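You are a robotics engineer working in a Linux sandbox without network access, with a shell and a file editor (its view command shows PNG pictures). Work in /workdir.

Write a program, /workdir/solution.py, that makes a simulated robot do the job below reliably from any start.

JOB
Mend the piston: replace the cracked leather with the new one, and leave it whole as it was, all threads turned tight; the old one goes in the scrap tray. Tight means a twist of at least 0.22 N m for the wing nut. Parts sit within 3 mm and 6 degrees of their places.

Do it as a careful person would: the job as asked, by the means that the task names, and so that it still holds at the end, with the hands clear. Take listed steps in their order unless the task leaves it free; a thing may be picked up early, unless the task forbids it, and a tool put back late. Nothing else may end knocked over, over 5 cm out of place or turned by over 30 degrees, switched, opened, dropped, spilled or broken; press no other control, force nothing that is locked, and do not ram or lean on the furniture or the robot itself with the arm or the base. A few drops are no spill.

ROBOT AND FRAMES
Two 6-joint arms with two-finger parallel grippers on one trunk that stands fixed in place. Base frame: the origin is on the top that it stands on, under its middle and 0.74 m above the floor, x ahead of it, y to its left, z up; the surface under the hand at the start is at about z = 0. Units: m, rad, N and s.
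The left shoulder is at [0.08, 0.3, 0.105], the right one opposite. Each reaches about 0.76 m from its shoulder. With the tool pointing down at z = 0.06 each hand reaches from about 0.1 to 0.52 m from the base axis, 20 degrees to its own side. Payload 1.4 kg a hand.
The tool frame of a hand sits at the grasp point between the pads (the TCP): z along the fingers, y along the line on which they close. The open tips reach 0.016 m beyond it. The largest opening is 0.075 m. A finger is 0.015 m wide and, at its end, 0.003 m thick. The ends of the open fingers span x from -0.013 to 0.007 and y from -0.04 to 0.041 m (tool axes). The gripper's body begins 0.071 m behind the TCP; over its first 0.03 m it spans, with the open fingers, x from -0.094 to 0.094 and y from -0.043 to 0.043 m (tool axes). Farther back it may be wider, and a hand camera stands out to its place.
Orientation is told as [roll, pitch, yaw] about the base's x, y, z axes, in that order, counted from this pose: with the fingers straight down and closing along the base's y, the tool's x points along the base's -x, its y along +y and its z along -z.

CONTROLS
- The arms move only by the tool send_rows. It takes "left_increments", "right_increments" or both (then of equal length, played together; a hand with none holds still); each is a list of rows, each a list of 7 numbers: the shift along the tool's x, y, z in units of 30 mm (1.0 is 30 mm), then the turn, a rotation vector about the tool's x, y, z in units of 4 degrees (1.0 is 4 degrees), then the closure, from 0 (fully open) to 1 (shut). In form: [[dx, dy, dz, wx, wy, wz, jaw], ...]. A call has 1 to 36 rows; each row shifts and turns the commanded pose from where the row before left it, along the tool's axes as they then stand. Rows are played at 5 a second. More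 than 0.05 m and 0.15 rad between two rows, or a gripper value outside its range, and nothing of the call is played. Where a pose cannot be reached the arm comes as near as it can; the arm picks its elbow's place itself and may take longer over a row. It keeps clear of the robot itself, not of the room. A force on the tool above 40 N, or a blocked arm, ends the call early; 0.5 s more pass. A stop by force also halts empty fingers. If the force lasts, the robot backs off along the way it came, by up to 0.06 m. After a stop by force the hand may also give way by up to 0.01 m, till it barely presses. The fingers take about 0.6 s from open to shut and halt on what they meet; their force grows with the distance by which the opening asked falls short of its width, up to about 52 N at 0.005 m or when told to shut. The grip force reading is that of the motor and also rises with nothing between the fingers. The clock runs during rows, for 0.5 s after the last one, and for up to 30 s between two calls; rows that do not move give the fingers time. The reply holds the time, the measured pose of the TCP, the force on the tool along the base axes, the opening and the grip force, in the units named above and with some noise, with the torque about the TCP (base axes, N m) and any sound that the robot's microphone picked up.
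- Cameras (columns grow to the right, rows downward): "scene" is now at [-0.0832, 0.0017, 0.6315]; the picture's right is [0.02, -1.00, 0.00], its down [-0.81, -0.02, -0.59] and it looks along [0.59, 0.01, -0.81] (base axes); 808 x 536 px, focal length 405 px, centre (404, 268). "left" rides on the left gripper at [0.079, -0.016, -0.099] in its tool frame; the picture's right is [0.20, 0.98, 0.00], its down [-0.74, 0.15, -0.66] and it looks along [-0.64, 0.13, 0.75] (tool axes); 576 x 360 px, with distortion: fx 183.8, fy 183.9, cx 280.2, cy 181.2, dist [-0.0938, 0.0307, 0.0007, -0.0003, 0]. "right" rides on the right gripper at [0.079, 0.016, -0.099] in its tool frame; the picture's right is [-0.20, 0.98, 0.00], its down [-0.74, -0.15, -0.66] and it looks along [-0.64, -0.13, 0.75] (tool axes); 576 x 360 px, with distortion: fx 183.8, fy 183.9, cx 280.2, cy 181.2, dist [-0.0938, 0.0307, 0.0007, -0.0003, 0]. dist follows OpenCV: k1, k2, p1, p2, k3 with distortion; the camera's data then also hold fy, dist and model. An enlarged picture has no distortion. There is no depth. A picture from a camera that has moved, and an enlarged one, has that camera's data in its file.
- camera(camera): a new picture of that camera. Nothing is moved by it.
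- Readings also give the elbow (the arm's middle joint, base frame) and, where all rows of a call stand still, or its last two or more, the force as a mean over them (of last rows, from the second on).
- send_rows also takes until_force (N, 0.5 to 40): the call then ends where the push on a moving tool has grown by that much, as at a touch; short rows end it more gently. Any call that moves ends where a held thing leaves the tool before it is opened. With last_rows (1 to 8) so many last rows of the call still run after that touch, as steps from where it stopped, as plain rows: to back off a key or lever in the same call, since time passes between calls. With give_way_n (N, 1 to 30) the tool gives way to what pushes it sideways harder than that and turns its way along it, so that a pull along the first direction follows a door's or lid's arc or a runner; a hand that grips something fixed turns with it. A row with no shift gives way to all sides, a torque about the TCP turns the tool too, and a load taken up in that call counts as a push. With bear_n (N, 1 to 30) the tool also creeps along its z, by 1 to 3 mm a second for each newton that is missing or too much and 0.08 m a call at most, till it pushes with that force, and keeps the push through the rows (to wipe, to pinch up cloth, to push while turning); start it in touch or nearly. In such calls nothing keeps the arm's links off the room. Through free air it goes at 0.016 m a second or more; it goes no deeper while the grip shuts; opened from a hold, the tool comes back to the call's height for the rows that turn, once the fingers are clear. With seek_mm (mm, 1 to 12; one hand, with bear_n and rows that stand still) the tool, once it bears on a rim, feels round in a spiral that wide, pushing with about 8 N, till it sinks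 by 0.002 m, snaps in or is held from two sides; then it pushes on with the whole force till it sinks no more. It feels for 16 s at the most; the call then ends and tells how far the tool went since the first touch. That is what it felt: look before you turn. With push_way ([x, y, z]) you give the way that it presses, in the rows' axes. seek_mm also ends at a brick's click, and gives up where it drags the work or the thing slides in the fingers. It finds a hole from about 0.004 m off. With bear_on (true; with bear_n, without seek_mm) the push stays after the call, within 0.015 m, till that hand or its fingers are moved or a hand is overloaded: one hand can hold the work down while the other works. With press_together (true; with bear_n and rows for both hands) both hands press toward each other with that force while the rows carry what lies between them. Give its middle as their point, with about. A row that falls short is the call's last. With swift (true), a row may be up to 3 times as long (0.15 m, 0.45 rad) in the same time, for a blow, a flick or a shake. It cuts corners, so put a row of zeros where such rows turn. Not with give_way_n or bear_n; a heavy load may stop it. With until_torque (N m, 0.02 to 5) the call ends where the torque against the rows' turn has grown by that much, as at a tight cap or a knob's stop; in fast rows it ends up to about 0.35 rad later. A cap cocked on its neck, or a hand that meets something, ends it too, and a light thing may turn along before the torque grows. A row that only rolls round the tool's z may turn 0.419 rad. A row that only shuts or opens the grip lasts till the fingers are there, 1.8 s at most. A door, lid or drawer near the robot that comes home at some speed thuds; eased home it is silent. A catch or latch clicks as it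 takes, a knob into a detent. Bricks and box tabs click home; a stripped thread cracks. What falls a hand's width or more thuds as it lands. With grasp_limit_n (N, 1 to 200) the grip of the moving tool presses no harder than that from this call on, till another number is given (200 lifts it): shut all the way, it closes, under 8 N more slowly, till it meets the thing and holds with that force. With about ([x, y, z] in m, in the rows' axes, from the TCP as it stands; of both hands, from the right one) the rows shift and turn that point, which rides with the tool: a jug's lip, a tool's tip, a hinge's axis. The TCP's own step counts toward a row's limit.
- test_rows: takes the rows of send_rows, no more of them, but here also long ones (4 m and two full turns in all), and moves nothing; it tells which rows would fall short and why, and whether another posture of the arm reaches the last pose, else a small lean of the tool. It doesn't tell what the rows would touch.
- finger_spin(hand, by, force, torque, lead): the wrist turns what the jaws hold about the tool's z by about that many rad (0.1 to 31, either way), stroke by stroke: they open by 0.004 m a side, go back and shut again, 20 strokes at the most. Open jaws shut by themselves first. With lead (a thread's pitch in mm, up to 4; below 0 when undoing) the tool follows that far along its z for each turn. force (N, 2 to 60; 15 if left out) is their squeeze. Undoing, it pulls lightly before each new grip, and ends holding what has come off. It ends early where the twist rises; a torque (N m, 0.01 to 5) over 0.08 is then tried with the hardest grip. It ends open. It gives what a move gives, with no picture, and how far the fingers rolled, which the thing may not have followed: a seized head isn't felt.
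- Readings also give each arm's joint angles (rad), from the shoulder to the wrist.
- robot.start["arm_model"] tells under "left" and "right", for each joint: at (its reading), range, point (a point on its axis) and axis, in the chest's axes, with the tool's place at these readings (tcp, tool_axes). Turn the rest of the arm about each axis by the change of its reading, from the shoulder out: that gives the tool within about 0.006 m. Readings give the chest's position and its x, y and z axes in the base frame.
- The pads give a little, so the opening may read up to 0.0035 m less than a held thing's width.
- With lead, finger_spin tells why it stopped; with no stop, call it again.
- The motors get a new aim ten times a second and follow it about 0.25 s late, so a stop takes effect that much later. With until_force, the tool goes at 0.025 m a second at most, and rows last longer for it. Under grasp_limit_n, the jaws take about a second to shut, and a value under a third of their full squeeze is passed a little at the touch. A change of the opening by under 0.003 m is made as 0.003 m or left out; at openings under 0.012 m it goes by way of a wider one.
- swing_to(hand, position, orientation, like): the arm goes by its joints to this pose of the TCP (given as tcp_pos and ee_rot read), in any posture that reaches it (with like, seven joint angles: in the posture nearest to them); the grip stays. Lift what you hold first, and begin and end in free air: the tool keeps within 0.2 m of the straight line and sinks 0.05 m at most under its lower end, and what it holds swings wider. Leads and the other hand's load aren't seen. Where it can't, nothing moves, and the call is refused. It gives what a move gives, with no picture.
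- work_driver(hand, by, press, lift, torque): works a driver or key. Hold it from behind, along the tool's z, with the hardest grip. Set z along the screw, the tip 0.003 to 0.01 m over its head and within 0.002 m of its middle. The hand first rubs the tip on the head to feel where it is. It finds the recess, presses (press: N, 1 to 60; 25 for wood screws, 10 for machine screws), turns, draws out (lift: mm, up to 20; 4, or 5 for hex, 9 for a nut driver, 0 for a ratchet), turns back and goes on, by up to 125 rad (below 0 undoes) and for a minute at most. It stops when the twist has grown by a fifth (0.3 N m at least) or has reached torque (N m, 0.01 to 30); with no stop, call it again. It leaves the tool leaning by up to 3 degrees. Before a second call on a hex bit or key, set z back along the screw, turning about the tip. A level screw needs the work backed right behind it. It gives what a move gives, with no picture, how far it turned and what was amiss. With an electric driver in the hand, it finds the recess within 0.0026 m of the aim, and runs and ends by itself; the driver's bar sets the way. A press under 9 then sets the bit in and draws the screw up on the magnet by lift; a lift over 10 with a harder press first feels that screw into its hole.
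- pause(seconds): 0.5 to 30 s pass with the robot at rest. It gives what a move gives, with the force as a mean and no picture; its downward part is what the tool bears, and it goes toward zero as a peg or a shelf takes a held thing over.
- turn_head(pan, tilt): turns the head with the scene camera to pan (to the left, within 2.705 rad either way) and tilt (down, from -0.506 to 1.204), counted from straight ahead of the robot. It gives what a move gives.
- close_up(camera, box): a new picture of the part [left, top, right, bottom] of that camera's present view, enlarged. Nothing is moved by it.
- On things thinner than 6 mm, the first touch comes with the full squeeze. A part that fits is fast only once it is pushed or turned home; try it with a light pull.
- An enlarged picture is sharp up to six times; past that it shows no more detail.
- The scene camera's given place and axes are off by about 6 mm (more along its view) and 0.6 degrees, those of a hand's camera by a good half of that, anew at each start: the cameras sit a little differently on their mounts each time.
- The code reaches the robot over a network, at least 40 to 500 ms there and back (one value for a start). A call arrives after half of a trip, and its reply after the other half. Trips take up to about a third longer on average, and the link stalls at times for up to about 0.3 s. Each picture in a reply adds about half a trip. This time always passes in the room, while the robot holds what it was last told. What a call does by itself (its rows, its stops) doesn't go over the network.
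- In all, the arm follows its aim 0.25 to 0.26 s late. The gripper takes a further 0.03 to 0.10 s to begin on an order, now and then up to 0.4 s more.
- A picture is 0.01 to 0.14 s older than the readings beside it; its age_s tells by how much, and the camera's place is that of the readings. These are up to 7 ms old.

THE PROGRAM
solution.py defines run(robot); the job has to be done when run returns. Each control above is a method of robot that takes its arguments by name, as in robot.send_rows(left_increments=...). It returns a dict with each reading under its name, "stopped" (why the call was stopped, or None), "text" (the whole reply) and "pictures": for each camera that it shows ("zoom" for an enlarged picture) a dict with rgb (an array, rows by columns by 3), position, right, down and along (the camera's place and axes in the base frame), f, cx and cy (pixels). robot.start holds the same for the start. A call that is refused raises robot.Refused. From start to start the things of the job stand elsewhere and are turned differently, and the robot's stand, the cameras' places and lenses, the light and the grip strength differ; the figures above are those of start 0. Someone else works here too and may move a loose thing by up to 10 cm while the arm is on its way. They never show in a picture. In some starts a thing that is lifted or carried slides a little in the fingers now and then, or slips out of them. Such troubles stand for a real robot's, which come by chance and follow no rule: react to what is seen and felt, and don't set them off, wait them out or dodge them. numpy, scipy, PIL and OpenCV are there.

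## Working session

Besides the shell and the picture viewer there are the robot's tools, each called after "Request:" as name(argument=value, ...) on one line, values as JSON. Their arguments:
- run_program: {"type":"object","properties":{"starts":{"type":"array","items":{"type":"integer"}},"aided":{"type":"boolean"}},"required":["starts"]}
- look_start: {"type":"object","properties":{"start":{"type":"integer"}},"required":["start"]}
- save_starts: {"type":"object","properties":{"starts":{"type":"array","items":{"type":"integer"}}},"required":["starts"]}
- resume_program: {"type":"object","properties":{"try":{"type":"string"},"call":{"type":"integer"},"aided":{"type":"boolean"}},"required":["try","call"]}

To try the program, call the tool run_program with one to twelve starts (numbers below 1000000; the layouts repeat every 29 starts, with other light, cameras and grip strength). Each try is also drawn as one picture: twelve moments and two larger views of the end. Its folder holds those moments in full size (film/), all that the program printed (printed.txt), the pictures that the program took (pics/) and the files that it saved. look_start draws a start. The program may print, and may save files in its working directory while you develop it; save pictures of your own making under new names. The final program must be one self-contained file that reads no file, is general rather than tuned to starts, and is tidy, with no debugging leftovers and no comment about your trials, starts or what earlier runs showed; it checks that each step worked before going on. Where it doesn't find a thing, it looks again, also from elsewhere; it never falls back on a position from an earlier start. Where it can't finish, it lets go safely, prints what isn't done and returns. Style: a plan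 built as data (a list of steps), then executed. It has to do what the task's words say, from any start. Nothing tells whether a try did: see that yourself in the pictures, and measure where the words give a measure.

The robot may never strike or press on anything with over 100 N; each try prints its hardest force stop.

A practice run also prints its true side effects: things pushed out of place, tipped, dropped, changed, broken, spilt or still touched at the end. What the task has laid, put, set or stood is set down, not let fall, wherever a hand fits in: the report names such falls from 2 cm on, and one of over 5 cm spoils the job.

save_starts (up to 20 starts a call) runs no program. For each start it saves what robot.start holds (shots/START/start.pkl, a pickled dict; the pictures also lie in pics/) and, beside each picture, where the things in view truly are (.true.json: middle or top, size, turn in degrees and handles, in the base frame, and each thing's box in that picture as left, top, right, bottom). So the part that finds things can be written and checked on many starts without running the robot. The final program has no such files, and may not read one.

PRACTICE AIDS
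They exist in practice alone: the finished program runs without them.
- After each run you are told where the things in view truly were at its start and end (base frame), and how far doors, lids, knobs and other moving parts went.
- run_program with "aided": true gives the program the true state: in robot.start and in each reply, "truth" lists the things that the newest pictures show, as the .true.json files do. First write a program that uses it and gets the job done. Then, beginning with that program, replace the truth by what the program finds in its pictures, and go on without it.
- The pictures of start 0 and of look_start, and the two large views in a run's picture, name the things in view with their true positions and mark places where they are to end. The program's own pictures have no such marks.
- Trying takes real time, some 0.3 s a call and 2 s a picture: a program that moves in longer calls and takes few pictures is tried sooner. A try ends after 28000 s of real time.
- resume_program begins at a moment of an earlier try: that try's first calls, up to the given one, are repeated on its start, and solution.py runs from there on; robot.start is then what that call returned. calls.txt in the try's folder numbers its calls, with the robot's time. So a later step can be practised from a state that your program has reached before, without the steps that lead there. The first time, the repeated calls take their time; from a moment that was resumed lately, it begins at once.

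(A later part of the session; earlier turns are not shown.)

```bash
cd /workdir/dev; cat c5_bench.py
```

```text
# ---------------------------------------------------------------- the bench

def headings(middle, widest=120):
    """Headings about a middle one, the nearest first."""
    return [middle + turn * DEG for turn in sorted(range(-widest, widest + 1, 15), key=abs)]


def apart(a, b):
    return norm((a - b)[:2])


class Bench:
    """What stands where, how to find it, and how to get about between the things."""
    AMPLE, SCANT = 0.025, 0.008     # room around the hand

    def __init__(self, robot):
        self.places = {}    # poses of the things that are known to be on the table
        self.hints = {}     # where things were last
        self.finds = {}     # where searches have found them so far
        self.arms = left, right = Arm(robot, "left", self.hints), Arm(robot, "right", self.hints)
        left.other, right.other = right, left
        self.head = Camera(robot, "scene")
        self.stack = [PAIR, DISC, WEIGHT, COLLAR, NUT]
        self.rod = None

    @property
    def piston(self):
        return piston_with(*self.stack)

    def obstacles(self, ignore=None):
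        """Balls that cover the head's mast, the arms' feet and all that stands on the table."""
        things = {**self.places, **({self.piston: self.rod} if self.rod else {})}
        feet = [balls(arm.base + np.outer(np.linspace(-0.08, 0.08, 9), Y), 0.042) for arm in self.arms]
        return np.vstack([column(np.zeros(3), 0.052, 0.6), *feet] + [thing.bulk_at(pose) for thing, pose in things.items() if thing is not ignore])

    def choose(self, arm, options, poses, gap, obstacles=None, floor=-0.06, least=SCANT):
        """The first option whose tool poses are well in reach and have ample room, else the best; and its room."""
        obstacles, best = self.obstacles() if obstacles is None else obstacles, (None, least)
        for option in options:
            room = self.AMPLE
            for pose in poses(option):
                joints = arm.solve(pose)
                barred = any(norm(pose.p - bar.p) < 0.05 and norm(pose.R - bar.R) < 0.15 for bar in arm.barred)
                sunk = pose(arm.BODY[:, :3])[:, 2].min() < 0.002
                room = -1.0 if barred or sunk or arm.slack(joints) < 0.04 else min(room, 0.2 * arm.slack(joints))
                if room > best[1]:
                    room = min(room, arm.room(joints, gap, obstacles, floor, lenience=10))
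                if room <= best[1]:
                    break
            else:
                best = option, room
                if room == self.AMPLE:
                    break
        return best

    def go(self, arm, goal):
        """Go to a pose through free air, no higher than it takes."""
        arm.resync()
        arm.aside, other = False, arm.other
        obstacles, best = np.vstack([self.obstacles(), *other.bulk(other.joints, other.gap)]), (-1.0, None)
        for out, straight, height in product((0.0, 0.06), (True, False), (0.0, 0.07, 0.11, 0.15, 0.19, 0.22, 0.25, 0.29)):
            try:
                path = arm.route(goal, height, out, straight)
            except Trouble:
                continue
            rooms = [arm.room(joints, arm.gap, obstacles) for joints in path]
            spare = min(rooms) - min(self.AMPLE, rooms[0], rooms[-1])
            if spare > -0.003:
                return arm.follow(path, free=True)
            if min(rooms) > max(best[0], self.SCANT):
                best = min(rooms), path
        if best[1] is None:
            arm.barred.append(goal)
            raise Trouble("no free way for the arm")
        arm.follow(best[1], free=True)

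    def retire(self, arm):
        """Take the hand aside, high over the table."""
        if not arm.aside:
            heading = arm.outward * 25 * DEG
            self.go(arm, Pose(arm.base + rotation(Z * heading) @ (0.21, 0, 0.16), hand_axes(heading, 15 * DEG)))
            arm.aside = True

    def travel(self, arm, goal):
        """Go to a pose, once the other hand has made way."""
        self.retire(arm.other)
        self.go(arm, goal)

    def see(self, arm, thing, guess, reach, stances=(Pose(),), rise=np.inf):
        """Take a close picture of the thing, and give its pose."""
        view = arm.zoom(guess(thing.points), reach + 0.05 * (thing is TRAY))
        view.covers = [(arm.part.shape, arm.pose @ arm.held)] if arm.part else []
        share, pose = locate(view, thing.shape, [guess @ stance for stance in stances], reach, reach, rise=rise)
        if share < thing.sure:
            raise Trouble(f"the {thing.name} is not where it was expected")
        return pose

    def look_out(self, arm, point, turn):
        """Bring the hand camera to where it overlooks the table around a point; tells whether it could."""
        def poses(heading):
            return [Pose(point + rotation(Z * heading) @ (-0.09, 0, height), hand_axes(heading, 8 * DEG))]

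        for height in (0.14, 0.19):
            heading, _ = self.choose(arm, headings(arm.bearing(point) + turn, 30), poses, arm.gap)
            if heading is not None:
                with suppress(Trouble):
                    self.travel(arm, poses(heading)[0])
                    return True
        return False

    def outlooks(self, hint):
        """Bring one camera after the other into place; yields it with the area that it is to search."""
        def from_hands(point, turn):
            for arm in sorted(self.arms, key=lambda each: (each.part is not None, apart(each.base, point))):
                if self.look_out(arm, point, turn):
                    yield arm, point, (0.12, 0.12), 0.04
                    return

        table = (0.28, 0.0), (0.21, 0.48), 0.06
        if hint is not None:
            yield from from_hands(hint * [1, 1, 0], 0)
        yield self.head, *table
        for arm in self.arms:
            self.retire(arm)
        yield self.head, *table
        tiles = sorted(grid((0.32, 0), (0.2, 0.5), 0.2), key=lambda tile: 0 if hint is None else apart(tile, hint))
        for tile in tiles:
            yield self.head, tile, (0.12, 0.12), 0.06
        for turn in (0, 50 * DEG, -50 * DEG):
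            for tile in tiles:
                yield from from_hands(tile, turn)

    def may_stand(self, thing, pose, view):
        """Whether a thing that seems to be there is on the table, and not an arm, another thing or a picture of one."""
        eye, foot = view.camera.p, grounded(view, pose, Pose()).p
        sight = balls(np.linspace(eye, foot + unit(eye - foot) * 0.03, 100), 0)
        if LEAFLET in self.places and clearance(sight, LEAFLET.bulk_at(self.places[LEAFLET])) < 0.004:
            return False
        if any(clearance(sight, np.vstack(arm.bulk(arm.joints, arm.gap)[1:])) < -0.025 for arm in self.arms):
            return False
        if thing in (OLD, NEW) and (view.warmth(pose(thing.points * [0.8, 0.8, 1])) > 0.2) != (thing is NEW):
            return False
        if thing is TRAY and self.rod and apart(foot, self.rod.p) < 0.07:
            return False
        return abs(thing.lift(pose)) < 0.045 and all(apart(pose.p, other.p) > 0.025 for known, other in self.places.items() if known is not TRAY)

    def find(self, thing):
        """Search the table for a thing, and give its pose. Where it was found before, it has to show more clearly."""
        hint, finds = self.hints.get(thing), self.finds.setdefault(thing, [])
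        for camera, middle, reach, spacing in self.outlooks(hint):
            view, fits = camera.zoom(grid(middle, reach, spacing), 0.03), []
            guesses = scan(view, thing.shape, thing.stances + thing.fallen * (hint is not None), middle, reach, spacing)
            for guess in [guess for guess in guesses if self.may_stand(thing, guess, view)][:4]:
                close = camera.zoom(guess(thing.points), 0.012 + 0.05 * (thing is TRAY))
                share, pose = locate(close, thing.shape, [guess], 0.012, 0.02)
                share -= 0.07 * sum(apart(pose.p, earlier) < 0.025 for earlier in finds)
                if share > max(thing.sure + 0.12, 0.5) and self.may_stand(thing, pose, view) and close.all_round(thing.shape, pose):
                    fits.append((share, pose))
            if fits:
                pose = max(fits, key=lambda fit: fit[0])[1]
                finds.append(pose.p)
                return grounded(view, pose, pose.shifted(-Z * thing.lift(pose))) if camera is self.head else pose
        finds.clear()
        if self.rod:
            self.hints[thing] = self.rod.p      # the next try will look on the rod
        raise Missing(f"the {thing.name} is nowhere to be seen")

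    def place_of(self, thing):
        if thing not in self.places:
            self.places[thing] = self.find(thing)
        return self.places[thing]

    def forget(self, thing):
        """Have a thing searched for when it is next needed; gives the pose that it had."""
        self.hints[thing] = self.places[thing].p
        return self.places.pop(thing)

    def confirm(self, arm, thing, reach, stances=(Pose(),)):
        """See a thing again where it was; if it has gone, it will be searched for."""
        self.places[thing] = self.see(arm, thing, self.forget(thing), reach, stances, rise=0.022)
        return self.places[thing]

    def in_tray(self, part):
        middle = self.place_of(part)(Z * part.height / 2)
        return (abs(self.place_of(TRAY).inverse()(middle)[:2]) < TRAY_PLAY).all()

    def hurdles(self, arm, part, pose):
        """What the hand has to keep clear of on its way to a part at this pose."""
        obstacles = np.vstack([self.obstacles(part), column(arm.other.base, 0.1, 0.2)])
        return obstacles[obstacles[:, 2] + obstacles[:, 3] > part.base(pose)[2] + 0.005]

    def free_spot(self, arm, taker):
        """The pose in which the arm sets down what it holds on a clear spot, where the taker can get it.

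        A part that will not yet stand there needs room for another turn by the same arm."""
        part, obstacles = arm.part, self.obstacles()
        stands = upright(arm.resting(self.rod.p)[0] @ arm.held)
        grip = part.grip if stands else replace(part.fallen_grip, tilt=Arm.LEAN * DEG)
        taker = taker if stands or part is OLD else arm
        low = obstacles[obstacles[:, 2] < 0.08] * [1, 1, 0, 1]
        spots = sorted(grid((0.28, 0), (0.12, 0.5), 0.02), key=lambda spot: apart(spot, self.rod.p) + 0.7 * apart(spot, taker.base))
        for clear in (0.08, 0.06, 0.045):
            for spot in spots:
                if clearance(balls([spot], 0), low) > clear and all(0.2 < apart(spot, each.base) < 0.45 for each in (arm, taker)):
                    goal, room = self.choose(arm, arm.resting(spot), lambda pose: [pose], arm.opening, obstacles)
                    if room > 0.25 * clear:
                        pose = goal @ arm.held
                        pose = Pose(spot, swing(pose.axis, Z) @ pose.R) if stands else pose
                        if self.best_grip(taker, part, pose, grip)[1] > 0.25 * clear:
                            return goal
        raise Trouble("no free spot on the table")

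    def best_grip(self, arm, part, pose, grip, heading=None, least=SCANT):
        """The grip and heading for taking a part off the table, and the room that they leave.

        On a part that lies on its side, the grip's tilt counts as a lean toward the part's top end."""
        heading = arm.bearing(pose.p) if heading is None else heading
        along = np.cross(pose.R[:, 0], Z) if part is NUT else pose.axis
        along = along * (-1 if along[:2] @ pose.axis[:2] < 0 else 1)
        along = np.arctan2(along[1], along[0]) + grip.turn
        if abs(pose.axis[2]) < 0.8:
            ways = [(grip, along + np.pi), (replace(grip, tilt=-grip.tilt), along)]
        elif part is NUT:
            ways = [(grip, along + turn * DEG) for turn in (90, -90)]
        else:
            ways = [(replace(grip, aside=aside), way) for way in headings(heading) for aside in {grip.aside, -grip.aside}]
        return self.choose(arm, sorted(ways, key=lambda way: abs(wrap(way[1] - heading))),
                           lambda way: [gripping(part.handle(pose).raised(lift), *way) for lift in (0, 0.03, 0.06)], grip.opening,
                           self.hurdles(arm, part, pose), least=least)
```

```bash
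cd /workdir/dev; cat c1_base.py c3_parts.py
```

```text
"""Mend the piston: strip its rod, swap the cracked leather for the new one, build it up again."""
from contextlib import suppress
from dataclasses import dataclass, replace
from functools import lru_cache
from itertools import product

import cv2
import numpy as np
from scipy.spatial.distance import cdist
from scipy.spatial.transform import Rotation

MM = 1e-3
DEG = np.pi / 180
X, Y, Z = np.eye(3)
TOOL_DOWN = np.diag([-1.0, 1.0, -1.0])


class Trouble(Exception):
    """A step did not work out."""


class Stopped(Trouble):
    """A move ended early."""


class Missing(Trouble):
    """A search of the whole table found nothing."""


class Wedged(Trouble):
    """A part lies where the fingers cannot get at it."""


# ---------------------------------------------------------------- geometry

def norm(v):
    return float(np.linalg.norm(v))


def unit(v):
    return v / np.maximum(np.linalg.norm(v, axis=-1, keepdims=True), 1e-12)


def rotation(vector):
    return Rotation.from_rotvec(vector).as_matrix()


def rotvec(matrix):
    return Rotation.from_matrix(matrix).as_rotvec()


def angle(a, b):
    return float(np.arctan2(norm(np.cross(a, b)), a @ b))


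def swing(a, b):
    """The shortest rotation that takes direction a to direction b."""
    return rotation(unit(np.cross(a, b)) * angle(a, b))


def wrap(value, period=2 * np.pi):
    return (value + period / 2) % period - period / 2


class Pose:
    """A rigid frame with origin p and axes R."""

    def __init__(self, p=(0, 0, 0), R=np.eye(3)):
        self.p, self.R = np.array(p, float), np.array(R, float)

    def __matmul__(self, other):
        return Pose(self(other.p), self.R @ other.R)

    def __call__(self, points):
        return np.asarray(points) @ self.R.T + self.p

    @property
    def axis(self):
        return self.R[:, 2]

    def inverse(self):
        return Pose(-self.R.T @ self.p, self.R.T)

    def shifted(self, by):
        return Pose(self.p + by, self.R)

    def raised(self, height):
        return self.shifted(self.axis * height)

    def turned(self, matrix, about):
        return Pose(about + matrix @ (self.p - about), matrix @ self.R)

    def toward(self, other, share):
        return Pose(self.p + (other.p - self.p) * share,
                    self.R @ rotation(rotvec(self.R.T @ other.R) * share))


def spun(degrees):
    return Pose(R=rotation(Z * degrees * DEG))


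# ---------------------------------------------------------------- the things

SURE = 0.45     # the share of a thing's edges that has to agree with a picture


@dataclass(frozen=True)
class Grip:
    """How a part is held. Heights count from its foot, sideways offsets from its axis."""
    width: float                # the opening while it is held
    tips: float                 # height of the fingertips
    opening: float              # before and after
    force: float = 40
    give: float = 0.004         # how far the opening may be from the width
    aside: float = 0.0
    tilt: float = 20 * DEG
    turn: float = 0.0           # how far the hand is turned from the heading that suits the part
    shrink: float = 0.0         # how much smaller the squeezed part looks


def balls(points, radius):
    return np.c_[points, np.full(len(points), radius)]


def column(foot, radius, height):
    return balls(np.linspace(foot, foot + Z * height, int(height / radius) + 2), radius)


def clearance(a, b):
    return float((cdist(a[:, :3], b[:, :3]) - a[:, 3:] - b[:, 3]).min())


class Thing:
    """Something to look for and keep clear of; turns lists the ways it may stand, about the vertical."""

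    def __init__(self, name, shape, turns=(0,), bulk=np.zeros((0, 4)), sure=SURE):
        self.name, self.shape, self.sure = name, shape, sure
        self.points = shape.fixed[::max(1, len(shape.fixed) // 120), :3] * MM
        self.height = shape.fixed[:, 2].max() * MM
        self.bulk = np.vstack([balls(self.points, 0.001), bulk])
        self.stances, self.fallen = [spun(turn) for turn in turns], []

    def bulk_at(self, pose):
        return np.c_[pose(self.bulk[:, :3]), self.bulk[:, 3]]

    def base(self, pose):
        """The point under the thing's middle, as low as its lowest edge."""
        return np.r_[pose(Z * self.height / 2)[:2], pose(self.points)[:, 2].min()]

    def lift(self, pose):
        """How far the thing at this pose floats over the table."""
        return float(self.base(pose)[2] - self.points[:, 2].min())


class Part(Thing):
    """A turned part: its sections as (radius, height) in mm, and the height of its foot on the rod.

    It may lean or fall over by any of the given angles; once fallen, it is taken with the second grip."""

    def __init__(self, name, profiles, seat, grip, falls=(), fallen_grip=None, weight=0.0, wing=None, sure=SURE):
        step = min(1.2, np.vstack(profiles)[:, 0].max() / 16)
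        super().__init__(name, Shape(profiles, wing, step=step), range(0, 180, 12) if wing else (0,), sure=sure)
        self.profiles, self.seat, self.weight = profiles, seat, weight
        self.grip, self.fallen_grip = grip, fallen_grip
        lying = [spun(turn) @ Pose(R=rotation(X * fall * DEG)) for fall in falls for turn in range(0, 360 if fall < 180 else 1, 20)]
        self.fallen = [pose.shifted(-self.base(pose)) for pose in lying]

    def flipped(self, pose):
        """The frame at the part's other end."""
        return pose @ Pose(Z * self.height, rotation(X * np.pi))

    def handle(self, pose):
        """The upright frame that a grip on the part counts from."""
        if upright(pose):
            return pose
        x, y, z = pose(Z * self.fallen_grip.tips)
        return Pose((x, y, max(z - 0.004, self.base(pose)[2] + 0.003) - self.fallen_grip.tips))


def upright(pose):
    return pose.axis[2] > 0.8


CUP = np.array([(5.5, 0), (25.3, 0), (27.5, 2.3), (28.5, 15), (25.5, 15), (24, 3.3), (5.5, 3.3)])
SPOOL = np.array([(5.5, 1), (6.5, 0), (21, 0), (22.5, 2), (22.5, 6), (15, 11), (15, 20.5), (24, 23), (24, 30), (5.5, 30)])
SQUASH = Grip(0.033, 0.005, 0.075, force=8, give=0.025, tilt=25 * DEG)       # across a leather
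PULL = replace(SQUASH, width=0.052, tips=0.002, force=25, give=0.007)        # the same, while it clings to the seat
PINCH = Grip(0.0036, 0.007, 0.024, give=0.002, aside=0.0265, tilt=35 * DEG)  # on its wall
RUBBER = Grip(0.0425, 0.0045, 0.068, force=9, give=0.003, shrink=0.023)
OLD = Part("cracked leather", [CUP], 0.066, PINCH, [38, 145, 180], SQUASH, sure=0.3)
NEW = Part("new leather", [CUP], 0.066, PINCH, [38, 145, 180], SQUASH)
SEAT = Part("valve seat", [SPOOL], 0.069, Grip(0.047, 0.019, 0.072, force=50),
            [86, 180], Grip(0.046, 0.0265, 0.072, force=50), weight=3.0)
PAIR = Part("valve seat in the cracked leather", [CUP, SPOOL + [0, 3]], 0.066, replace(SEAT.grip, tips=0.022),
            [104, 180], Grip(0.05, 0.0295, 0.075, force=50, give=0.008), weight=3.1)
DISC = Part("valve disc", [[(5.5, 0), (22, 0), (22, 9), (5.5, 9)]], 0.099, RUBBER, [25, 90], RUBBER)
WEIGHT = Part("valve weight", [[(5.5, 0), (18.5, 0), (20.5, 2), (20.5, 8), (14, 14), (14, 21), (13, 22), (5.5, 22)]], 0.108,
              Grip(0.027, 0.014, 0.055), [117, 180], Grip(0.04, 0.005, 0.066, force=50), weight=1.3)
COLLAR = Part("collar", [[(5.5, 0), (9.8, 0), (10.5, 0.7), (10.5, 11.3), (9.8, 12), (5.5, 12)]], 0.130,
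              Grip(0.020, 0.003, 0.048), [90], Grip(0.020, 0.006, 0.046))
NUT = Part("wing nut", [[(5.25, 0), (12, 0), (9.5, 13), (5.25, 13)]], 0.142, Grip(0.023, 0.002, 0.052),
           [101, 124], Grip(0.048, 0.016, 0.072, give=0.006), wing=[(11.3, 4), (24, 11.5), (25, 22), (18.5, 24), (9.5, 13)])

ROD = [(0, 57.5), (24, 57.5), (24, 66), (5, 66), (5, 135), (5, 148.5), (4, 149), (4, 152), (0, 152)]
ROD_TOP = 0.152
ROD_GAP = 0.014     # the widest opening of fingers that hold the bare rod
PITCH = 0.0015
THREAD = np.linspace(NUT.seat, ROD_TOP, 3)      # heights that the nut may have on the rod
VISE = Thing("vise", Shape(lines=[[(33, 59.5, 8), (-33, 59.5, 8), (-33, -59.5, 8), (33, -59.5, 8), (33, 59.5, 8)]], step=3), range(0, 180, 6),
             np.vstack([balls([(x, y, 0.022) for x in (-0.007, 0.007) for y in (-0.014, 0, 0.014)], 0.02), column(Z * 0.04, 0.006, 0.11)]))


@lru_cache(None)
def piston_with(*parts):
    """The rod with these parts on it; only what is round is looked for."""
    profiles = [np.array(profile) + [0, part.seat / MM] for part in parts for profile in part.profiles]
    return Thing("piston", Shape([ROD] + profiles), bulk=np.vstack([VISE.bulk] + [column(Z * 0.157, 0.025, 0)] * (NUT in parts)), sure=0.35)


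TRAY = Thing("scrap tray", Basin([(0, 0), (11.3, 1), (12, 23), (9.2, 23.7), (8, 4.5), (0, 4)], (58, 38), step=2.5), turns=range(0, 180, 9))
TRAY_PLAY = np.array([0.046, 0.026])    # how far from its middle a leather can lie in it
TRAY_FLOOR = 0.004
LEAFLET = Thing("leaflet", Shape(lines=[[(0, -210, 2), (0, 210, 2), (152, 210, 265), (152, -210, 265), (0, -210, 2)]], step=8),
                turns=range(-32, 33, 4),
                bulk=balls([(0.008 + 0.152 * up, y, 0.265 * up) for up in np.linspace(0, 1, 16) for y in np.linspace(-0.2, 0.2, 21)], 0.012))
FINGERS = Thing("fingers", Shape(lines=[[(6.1, s * 45.4, -13), (7.4, s * 39.1, 12.3), (7.4, s * 37.5, 12.3), (-4.2, s * 37.7, 13.7),
                                         (-16, s * 37.5, -0.4)] for s in (-1, 1)], step=0.4))
TIP = np.array([0.0015, 0, 0.013])      # between the fingertips, in the tool's frame
```

```bash
cd /workdir/dev; cat c4_arm.py
```

```text
# ---------------------------------------------------------------- moving

def hand_axes(heading, tilt=0.0, up=Z):
    """Tool axes with the fingers down, leaning toward the heading, and the camera behind them."""
    return swing(Z, up) @ rotation(Z * heading) @ rotation(-Y * tilt) @ TOOL_DOWN


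def gripping(pose, grip, heading):
    """The tool's pose for this grip on a part at this pose; its upper end counts as its top."""
    R = hand_axes(heading, grip.tilt, pose.axis)
    return Pose(pose([0, 0, grip.tips]) - R @ (TIP + Y * grip.aside), R)


class Arm:
    """One arm with its gripper and hand camera. All poses are in the frame of its own readings."""
    JOINTS = [0, 1, 3, 4, 5, 6]
    FRICTION = np.array([6, 10, 11, 8, 6, 4]) * 1e-3    # how far each joint trails its command, rad
    STIFFNESS = np.array([80, 80, 80, 10, 10, 10])      # N m per rad
    OPEN = 0.075
    FINGER = np.array([(1, 2, 9, 6), (-3, 7, -8, 11), (-6, 16, -30, 19), (-8, 28, -58, 29)]) * MM
    BODY = np.array([(x, y, -78, 10) for x in np.linspace(-88, 88, 14) for y in np.linspace(-37, 37, 6)]
                    + [(x, y, -94, 18) for x in np.linspace(-78, 78, 6) for y in (-27, 27)] + [(0, 0, -130, 40), (0, 0, -170, 40)]) * MM
    LEAN = 36       # degrees that the hand can tilt at the table, with its body clear of it

    def __init__(self, robot, side, hints):
        self.robot, self.side, self.hints = robot, side, hints
        start = robot.start
        model, chest = start["arm_model"][side], np.array(start["chest position"])
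        self.rest, self.range = np.array(model["at"])[self.JOINTS], np.array(model["range"])[self.JOINTS]
        self.pivots, self.axes = np.array(model["point"])[self.JOINTS] + chest, unit(np.array(model["axis"])[self.JOINTS])
        self.rest_pose = Pose(model["tcp"] + chest, Rotation.from_matrix(np.array(model["tool_axes"]).T).as_matrix())
        self.base = self.pivots[0] * [1, 1, 0]
        self.outward = np.sign(self.base[1])
        self.other = None
        self.barred = []                # poses that could not be reached
        self.part = self.held = None    # what it holds, and that part's pose in the tool's frame
        self.square = False             # that part was seen to sit in the fingers as its own grip has it
        self.read(start)
        self.command, self.adrift, self.aside = self.pose, False, False
        self.bias, self.friction, self.way = np.zeros(6), self.FRICTION, np.zeros(6)
        self.closure, self.opening = 0.0, self.OPEN
        self.camera = Camera(robot, side)
        self.mount = self.pose.inverse() @ self.camera.whole.camera
        self.mount_error = np.zeros(3)

    def read(self, reply):
        side = self.side
        self.pose = Pose(reply[f"{side}_tcp_pos"], Rotation.from_euler("xyz", reply[f"{side}_ee_rot"]).as_matrix() @ TOOL_DOWN)
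        self.joints = self.solve(self.pose, np.array(reply[f"{side}_joint angles"])[self.JOINTS])
        self.torque = np.array(reply[f"{side}_wrist_torque"])
        self.gap = reply[f"{side}_finger_gap"]

    def zoom(self, points, margin):
        self.camera.whole.camera = self.pose @ self.mount.shifted(self.mount_error)
        self.camera.shift = self.pose.R @ self.mount_error
        return self.camera.zoom(points, margin)

    def bearing(self, point):
        return float(np.arctan2(*(point - self.base)[1::-1]))

    def forward(self, joints):
        """The tool's pose at these joint angles, its Jacobian, and the joints' places."""
        frame, pivots, axes = Pose(), [], []
        turns = Rotation.from_rotvec(self.axes * (joints - self.rest)[:, None]).as_matrix()
        for pivot, axis, turn in zip(self.pivots, self.axes, turns):
            pivots.append(frame(pivot))
            axes.append(frame.R @ axis)
            frame = frame @ Pose(pivot - turn @ pivot, turn)
        pose = frame @ self.rest_pose
        return pose, np.c_[np.cross(axes, pose.p - np.array(pivots)), axes].T, pivots

    def solve(self, pose, joints=None):
        """The joint angles for a pose, near the given ones; NaN where there are none."""
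        if joints is None:
            joints = self.rest + np.eye(6)[0] * self.axes[0, 2] * self.bearing(pose([0, 0, -0.1]))
        for _ in range(25):
            now, jacobian, _ = self.forward(joints)
            error = np.r_[pose.p - now.p, rotvec(pose.R @ now.R.T)]
            if norm(error) < 1e-5:
                return joints
            step = np.linalg.solve(jacobian.T @ jacobian + 1e-6 * np.eye(6), jacobian.T @ error)
            joints = joints + step / max(1, abs(step).max() / 0.4)
        return joints * np.nan

    def sag(self, joints):
        """The lead that the joints need to bear what the hand holds."""
        if not self.part:
            return np.zeros(6)
        pose, jacobian, _ = self.forward(joints)
        return jacobian.T @ np.r_[Z, np.cross(pose.R @ TIP, Z)] * self.part.weight / self.STIFFNESS

    def slack(self, joints):
        """How far the joint that is nearest to its end stays from it."""
        if np.isnan(joints).any():
            return -1.0
        joints = joints + self.sag(joints)
        return float(np.minimum(joints - self.range[:, 0], self.range[:, 1] - joints).min())

    def within_reach(self, pose):
        """The pose, leant outward about the fingertips as far as the wrist needs it."""
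        axis = unit(np.cross(pose.p - self.base, Z))
        for lean in np.r_[0:10, 10:50:4] * DEG:
            leant = pose.turned(rotation(axis * lean), pose(TIP / 2))
            if self.slack(self.solve(leant)) > 0.03:
                return leant
        raise Trouble("a pose is out of reach")

    def placing(self, frame, heading):
        """The tool's pose that stands the held part on the frame, with that end up which faces the hand."""
        held = self.held if self.held.axis[2] < 0 else self.part.flipped(self.held)
        R = hand_axes(heading, 0, frame.axis)
        R = swing(R @ held.axis, frame.axis) @ R
        return Pose(frame.p - R @ held.p, R)

    def resting(self, spot):
        """Tool poses that rest the held part on the spot, as nearly upright as the hand can get it."""
        axis = self.held.axis * (-np.sign(self.held.axis[2]) if self.part is OLD else 1)
        tilt = max(np.arange(-self.LEAN, self.LEAN + 1) * DEG, key=lambda tilt: (hand_axes(0, tilt) @ axis)[2])
        R = hand_axes(0, tilt)
        stands = angle(R @ axis, Z) < 12 * DEG
        R = swing(R @ axis, Z) @ R if stands else R
        turns = (0, 15, -15, 45, -45) if stands and tilt > -5 * DEG else (90, -90, 75, -75)
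        axes = [Pose(R=rotation(Z * (self.bearing(spot) + turn * DEG)) @ R) for turn in turns]
        return [pose.shifted(spot - self.part.base(pose @ self.held)) for pose in axes]

    def bulk(self, joints, gap):
        """Balls that cover the hand with what it holds, the forearm, and the upper arm."""
        pose, _, pivots = self.forward(joints)
        finger = self.FINGER + [0, gap / 2, 0, 0]
        hand = np.vstack([finger, finger * [1, -1, 1, 1], self.BODY, [*self.mount.p, 0.024]]
                         + ([self.part.bulk_at(self.held)[::3]] if self.part else []))
        return (np.c_[pose(hand[:, :3]), hand[:, 3]], balls([*np.linspace(pivots[2], pivots[3], 6), pivots[4]], 0.04),
                balls(np.linspace(pivots[1], pivots[2], 10), 0.048))

    def room(self, joints, gap, obstacles, floor=0.0, lenience=1):
        """How far the arm stays from the obstacles, from itself and from the table.

        The upper arm's balls are generous; an overlap with them is divided by the lenience."""
        hand, forearm, upper_arm = self.bulk(joints, gap)
        own, fold = np.vstack([hand, forearm]), clearance(hand, upper_arm)
        return min(clearance(own, obstacles), max(fold, fold / lenience), float((own[:, 2] - own[:, 3]).min()) - floor)

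    def play(self, commands, **options):
        """Play commanded poses as rows."""
        poses = [self.command]
        for command in commands:
            start = poses[-1]
            n = int(max(norm(command.p - start.p) / 0.048, norm(rotvec(start.R.T @ command.R)) / 0.148)) + 1
            poses += [start.toward(command, k / n) for k in range(1, n + 1)]
        for first in range(0, len(poses) - 1, 36):
            batch = poses[first:first + 37]
            steps = [a.inverse() @ b for a, b in zip(batch, batch[1:])]
            rows = [[float(v) for v in (*step.p / 0.03, *rotvec(step.R) / (4 * DEG), self.closure)] for step in steps]
            reply = self.robot.send_rows(**{f"{self.side}_increments": rows}, **options)
            self.read(reply)
            self.other.read(reply)
            self.command, short = batch[-1], "out of reach" in reply["text"] and np.abs(rows)[:, :6].max() > 1e-6
            trouble = reply["stopped"] or short and "the arm fell short"
            if short or trouble and "force" in trouble:
                self.barred.append(batch[-1])
            for arm in (self, self.other):
                if trouble:
                    arm.command, arm.adrift = arm.pose, True
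            if self.part and self.gap < min(0.4 * self.part.grip.width, 0.006):
                trouble = f"the {self.part.name} slipped from the fingers"
                self.hints[self.part], self.part = self.pose.p, None
            if trouble:
                raise Stopped(trouble)

    def resync(self):
        """After a stop, give the command a known pose again. The hand has to be in free air."""
        if self.adrift:
            pose, like = self.pose, np.zeros(7)
            like[self.JOINTS] = self.joints
            with suppress(self.robot.Refused):
                self.read(self.robot.swing_to(hand=self.side, position=pose.p.tolist(), like=like.tolist(),
                                              orientation=Rotation.from_matrix(pose.R @ TOOL_DOWN).as_euler("xyz").tolist()))
                self.command, self.adrift = pose, False

    def follow(self, path, free=False):
        """Go through the joint angles, leading each joint by its friction and its load.

        If the hand is free, touching nothing, the error that is left corrects these leads."""
        commands, last = [], self.joints
        for joints in path:
            moving = abs(joints - last) > 7e-4
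            self.way, last = np.where(moving, np.sign(joints - last), self.way), np.where(moving, joints, last)
            aim = joints + self.sag(joints) + self.bias + self.friction * self.way
            commands.append(self.forward(np.clip(aim, self.range[:, 0] + 0.002, self.range[:, 1] - 0.002))[0])
        self.play(commands + commands[-1:])
        if free:
            goal = self.forward(path[-1])[0]
            if norm(goal(TIP) - self.pose(TIP)) > (0.02 if self.part else 0.016):
                self.barred.append(goal)
                raise Stopped("the hand met something")
            error = np.nan_to_num(path[-1] - self.joints)
            self.bias = np.clip(self.bias + 0.6 * np.clip(error, -0.025, 0.025), -0.045, 0.045)
            self.friction = np.clip(self.friction + 0.25 * np.clip(error, -0.005, 0.005) * self.way, 0.4 * self.FRICTION, 1.8 * self.FRICTION)

    def line(self, goals, joints, step=0.02):
        """Joint angles along straight lines through the goals."""
        path, start = [], self.forward(joints)[0]
        for goal in goals:
            n = int(max(norm(goal.p - start.p) / step, norm(rotvec(start.R.T @ goal.R)) / 0.14)) + 1
            for k in range(1, n + 1):
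                joints = self.solve(start.toward(goal, k / n), joints)
                if self.slack(joints) < -0.1:
                    raise Trouble("a pose is out of reach")
                path.append(joints)
            start = goal
        return path

    def move(self, *goals, step=0.005, free=False):
        self.follow(self.line(goals, self.joints, step), free)

    def relax(self):
        """Stop pressing on whatever the hand touches."""
        self.way = np.zeros(6)
        self.move(self.pose)

    def sweep(self, joints, goal):
        """Joint angles that change evenly, from the given ones to those of a pose."""
        last = self.solve(goal)
        if self.slack(last) < 0:
            raise Trouble("a pose is out of reach")
        n = int(max(norm(goal.p - self.forward(joints)[0].p) / 0.02, abs(last - joints).max() / 0.1)) + 1
        return list(np.linspace(joints, last, n + 1)[1:])

    def route(self, goal, height, out, straight):
        """Joint angles that rise to the height and move out, straight or turning the hand, swing over and sink to the goal."""
        def over(pose):
            shift = Z * max(height - pose.p[2], 0) + rotation(Z * self.bearing(pose.p)) @ X * out
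            return self.within_reach(pose.shifted(shift)) if shift.any() else pose

        first, last = over(self.pose if straight else Pose(self.pose.p, goal.R)), over(goal)
        path = self.line([first], self.joints) if straight else self.sweep(self.joints, first)
        path += self.sweep(path[-1], last)
        return path + self.line([goal], path[-1])

    def open_fingers(self, opening=None):
        """Open the fingers; by default as far as they were before they shut."""
        self.opening = opening or self.opening
        self.closure, self.part = 1 - self.opening / self.OPEN, None
        self.play([self.command] * 2)

    def shut(self, grip):
        self.closure = 1.0
        self.play([self.command] * 2, grasp_limit_n=grip.force)
        if abs(self.gap - grip.width) > grip.give:
            raise Trouble("the fingers did not close on the part")
```

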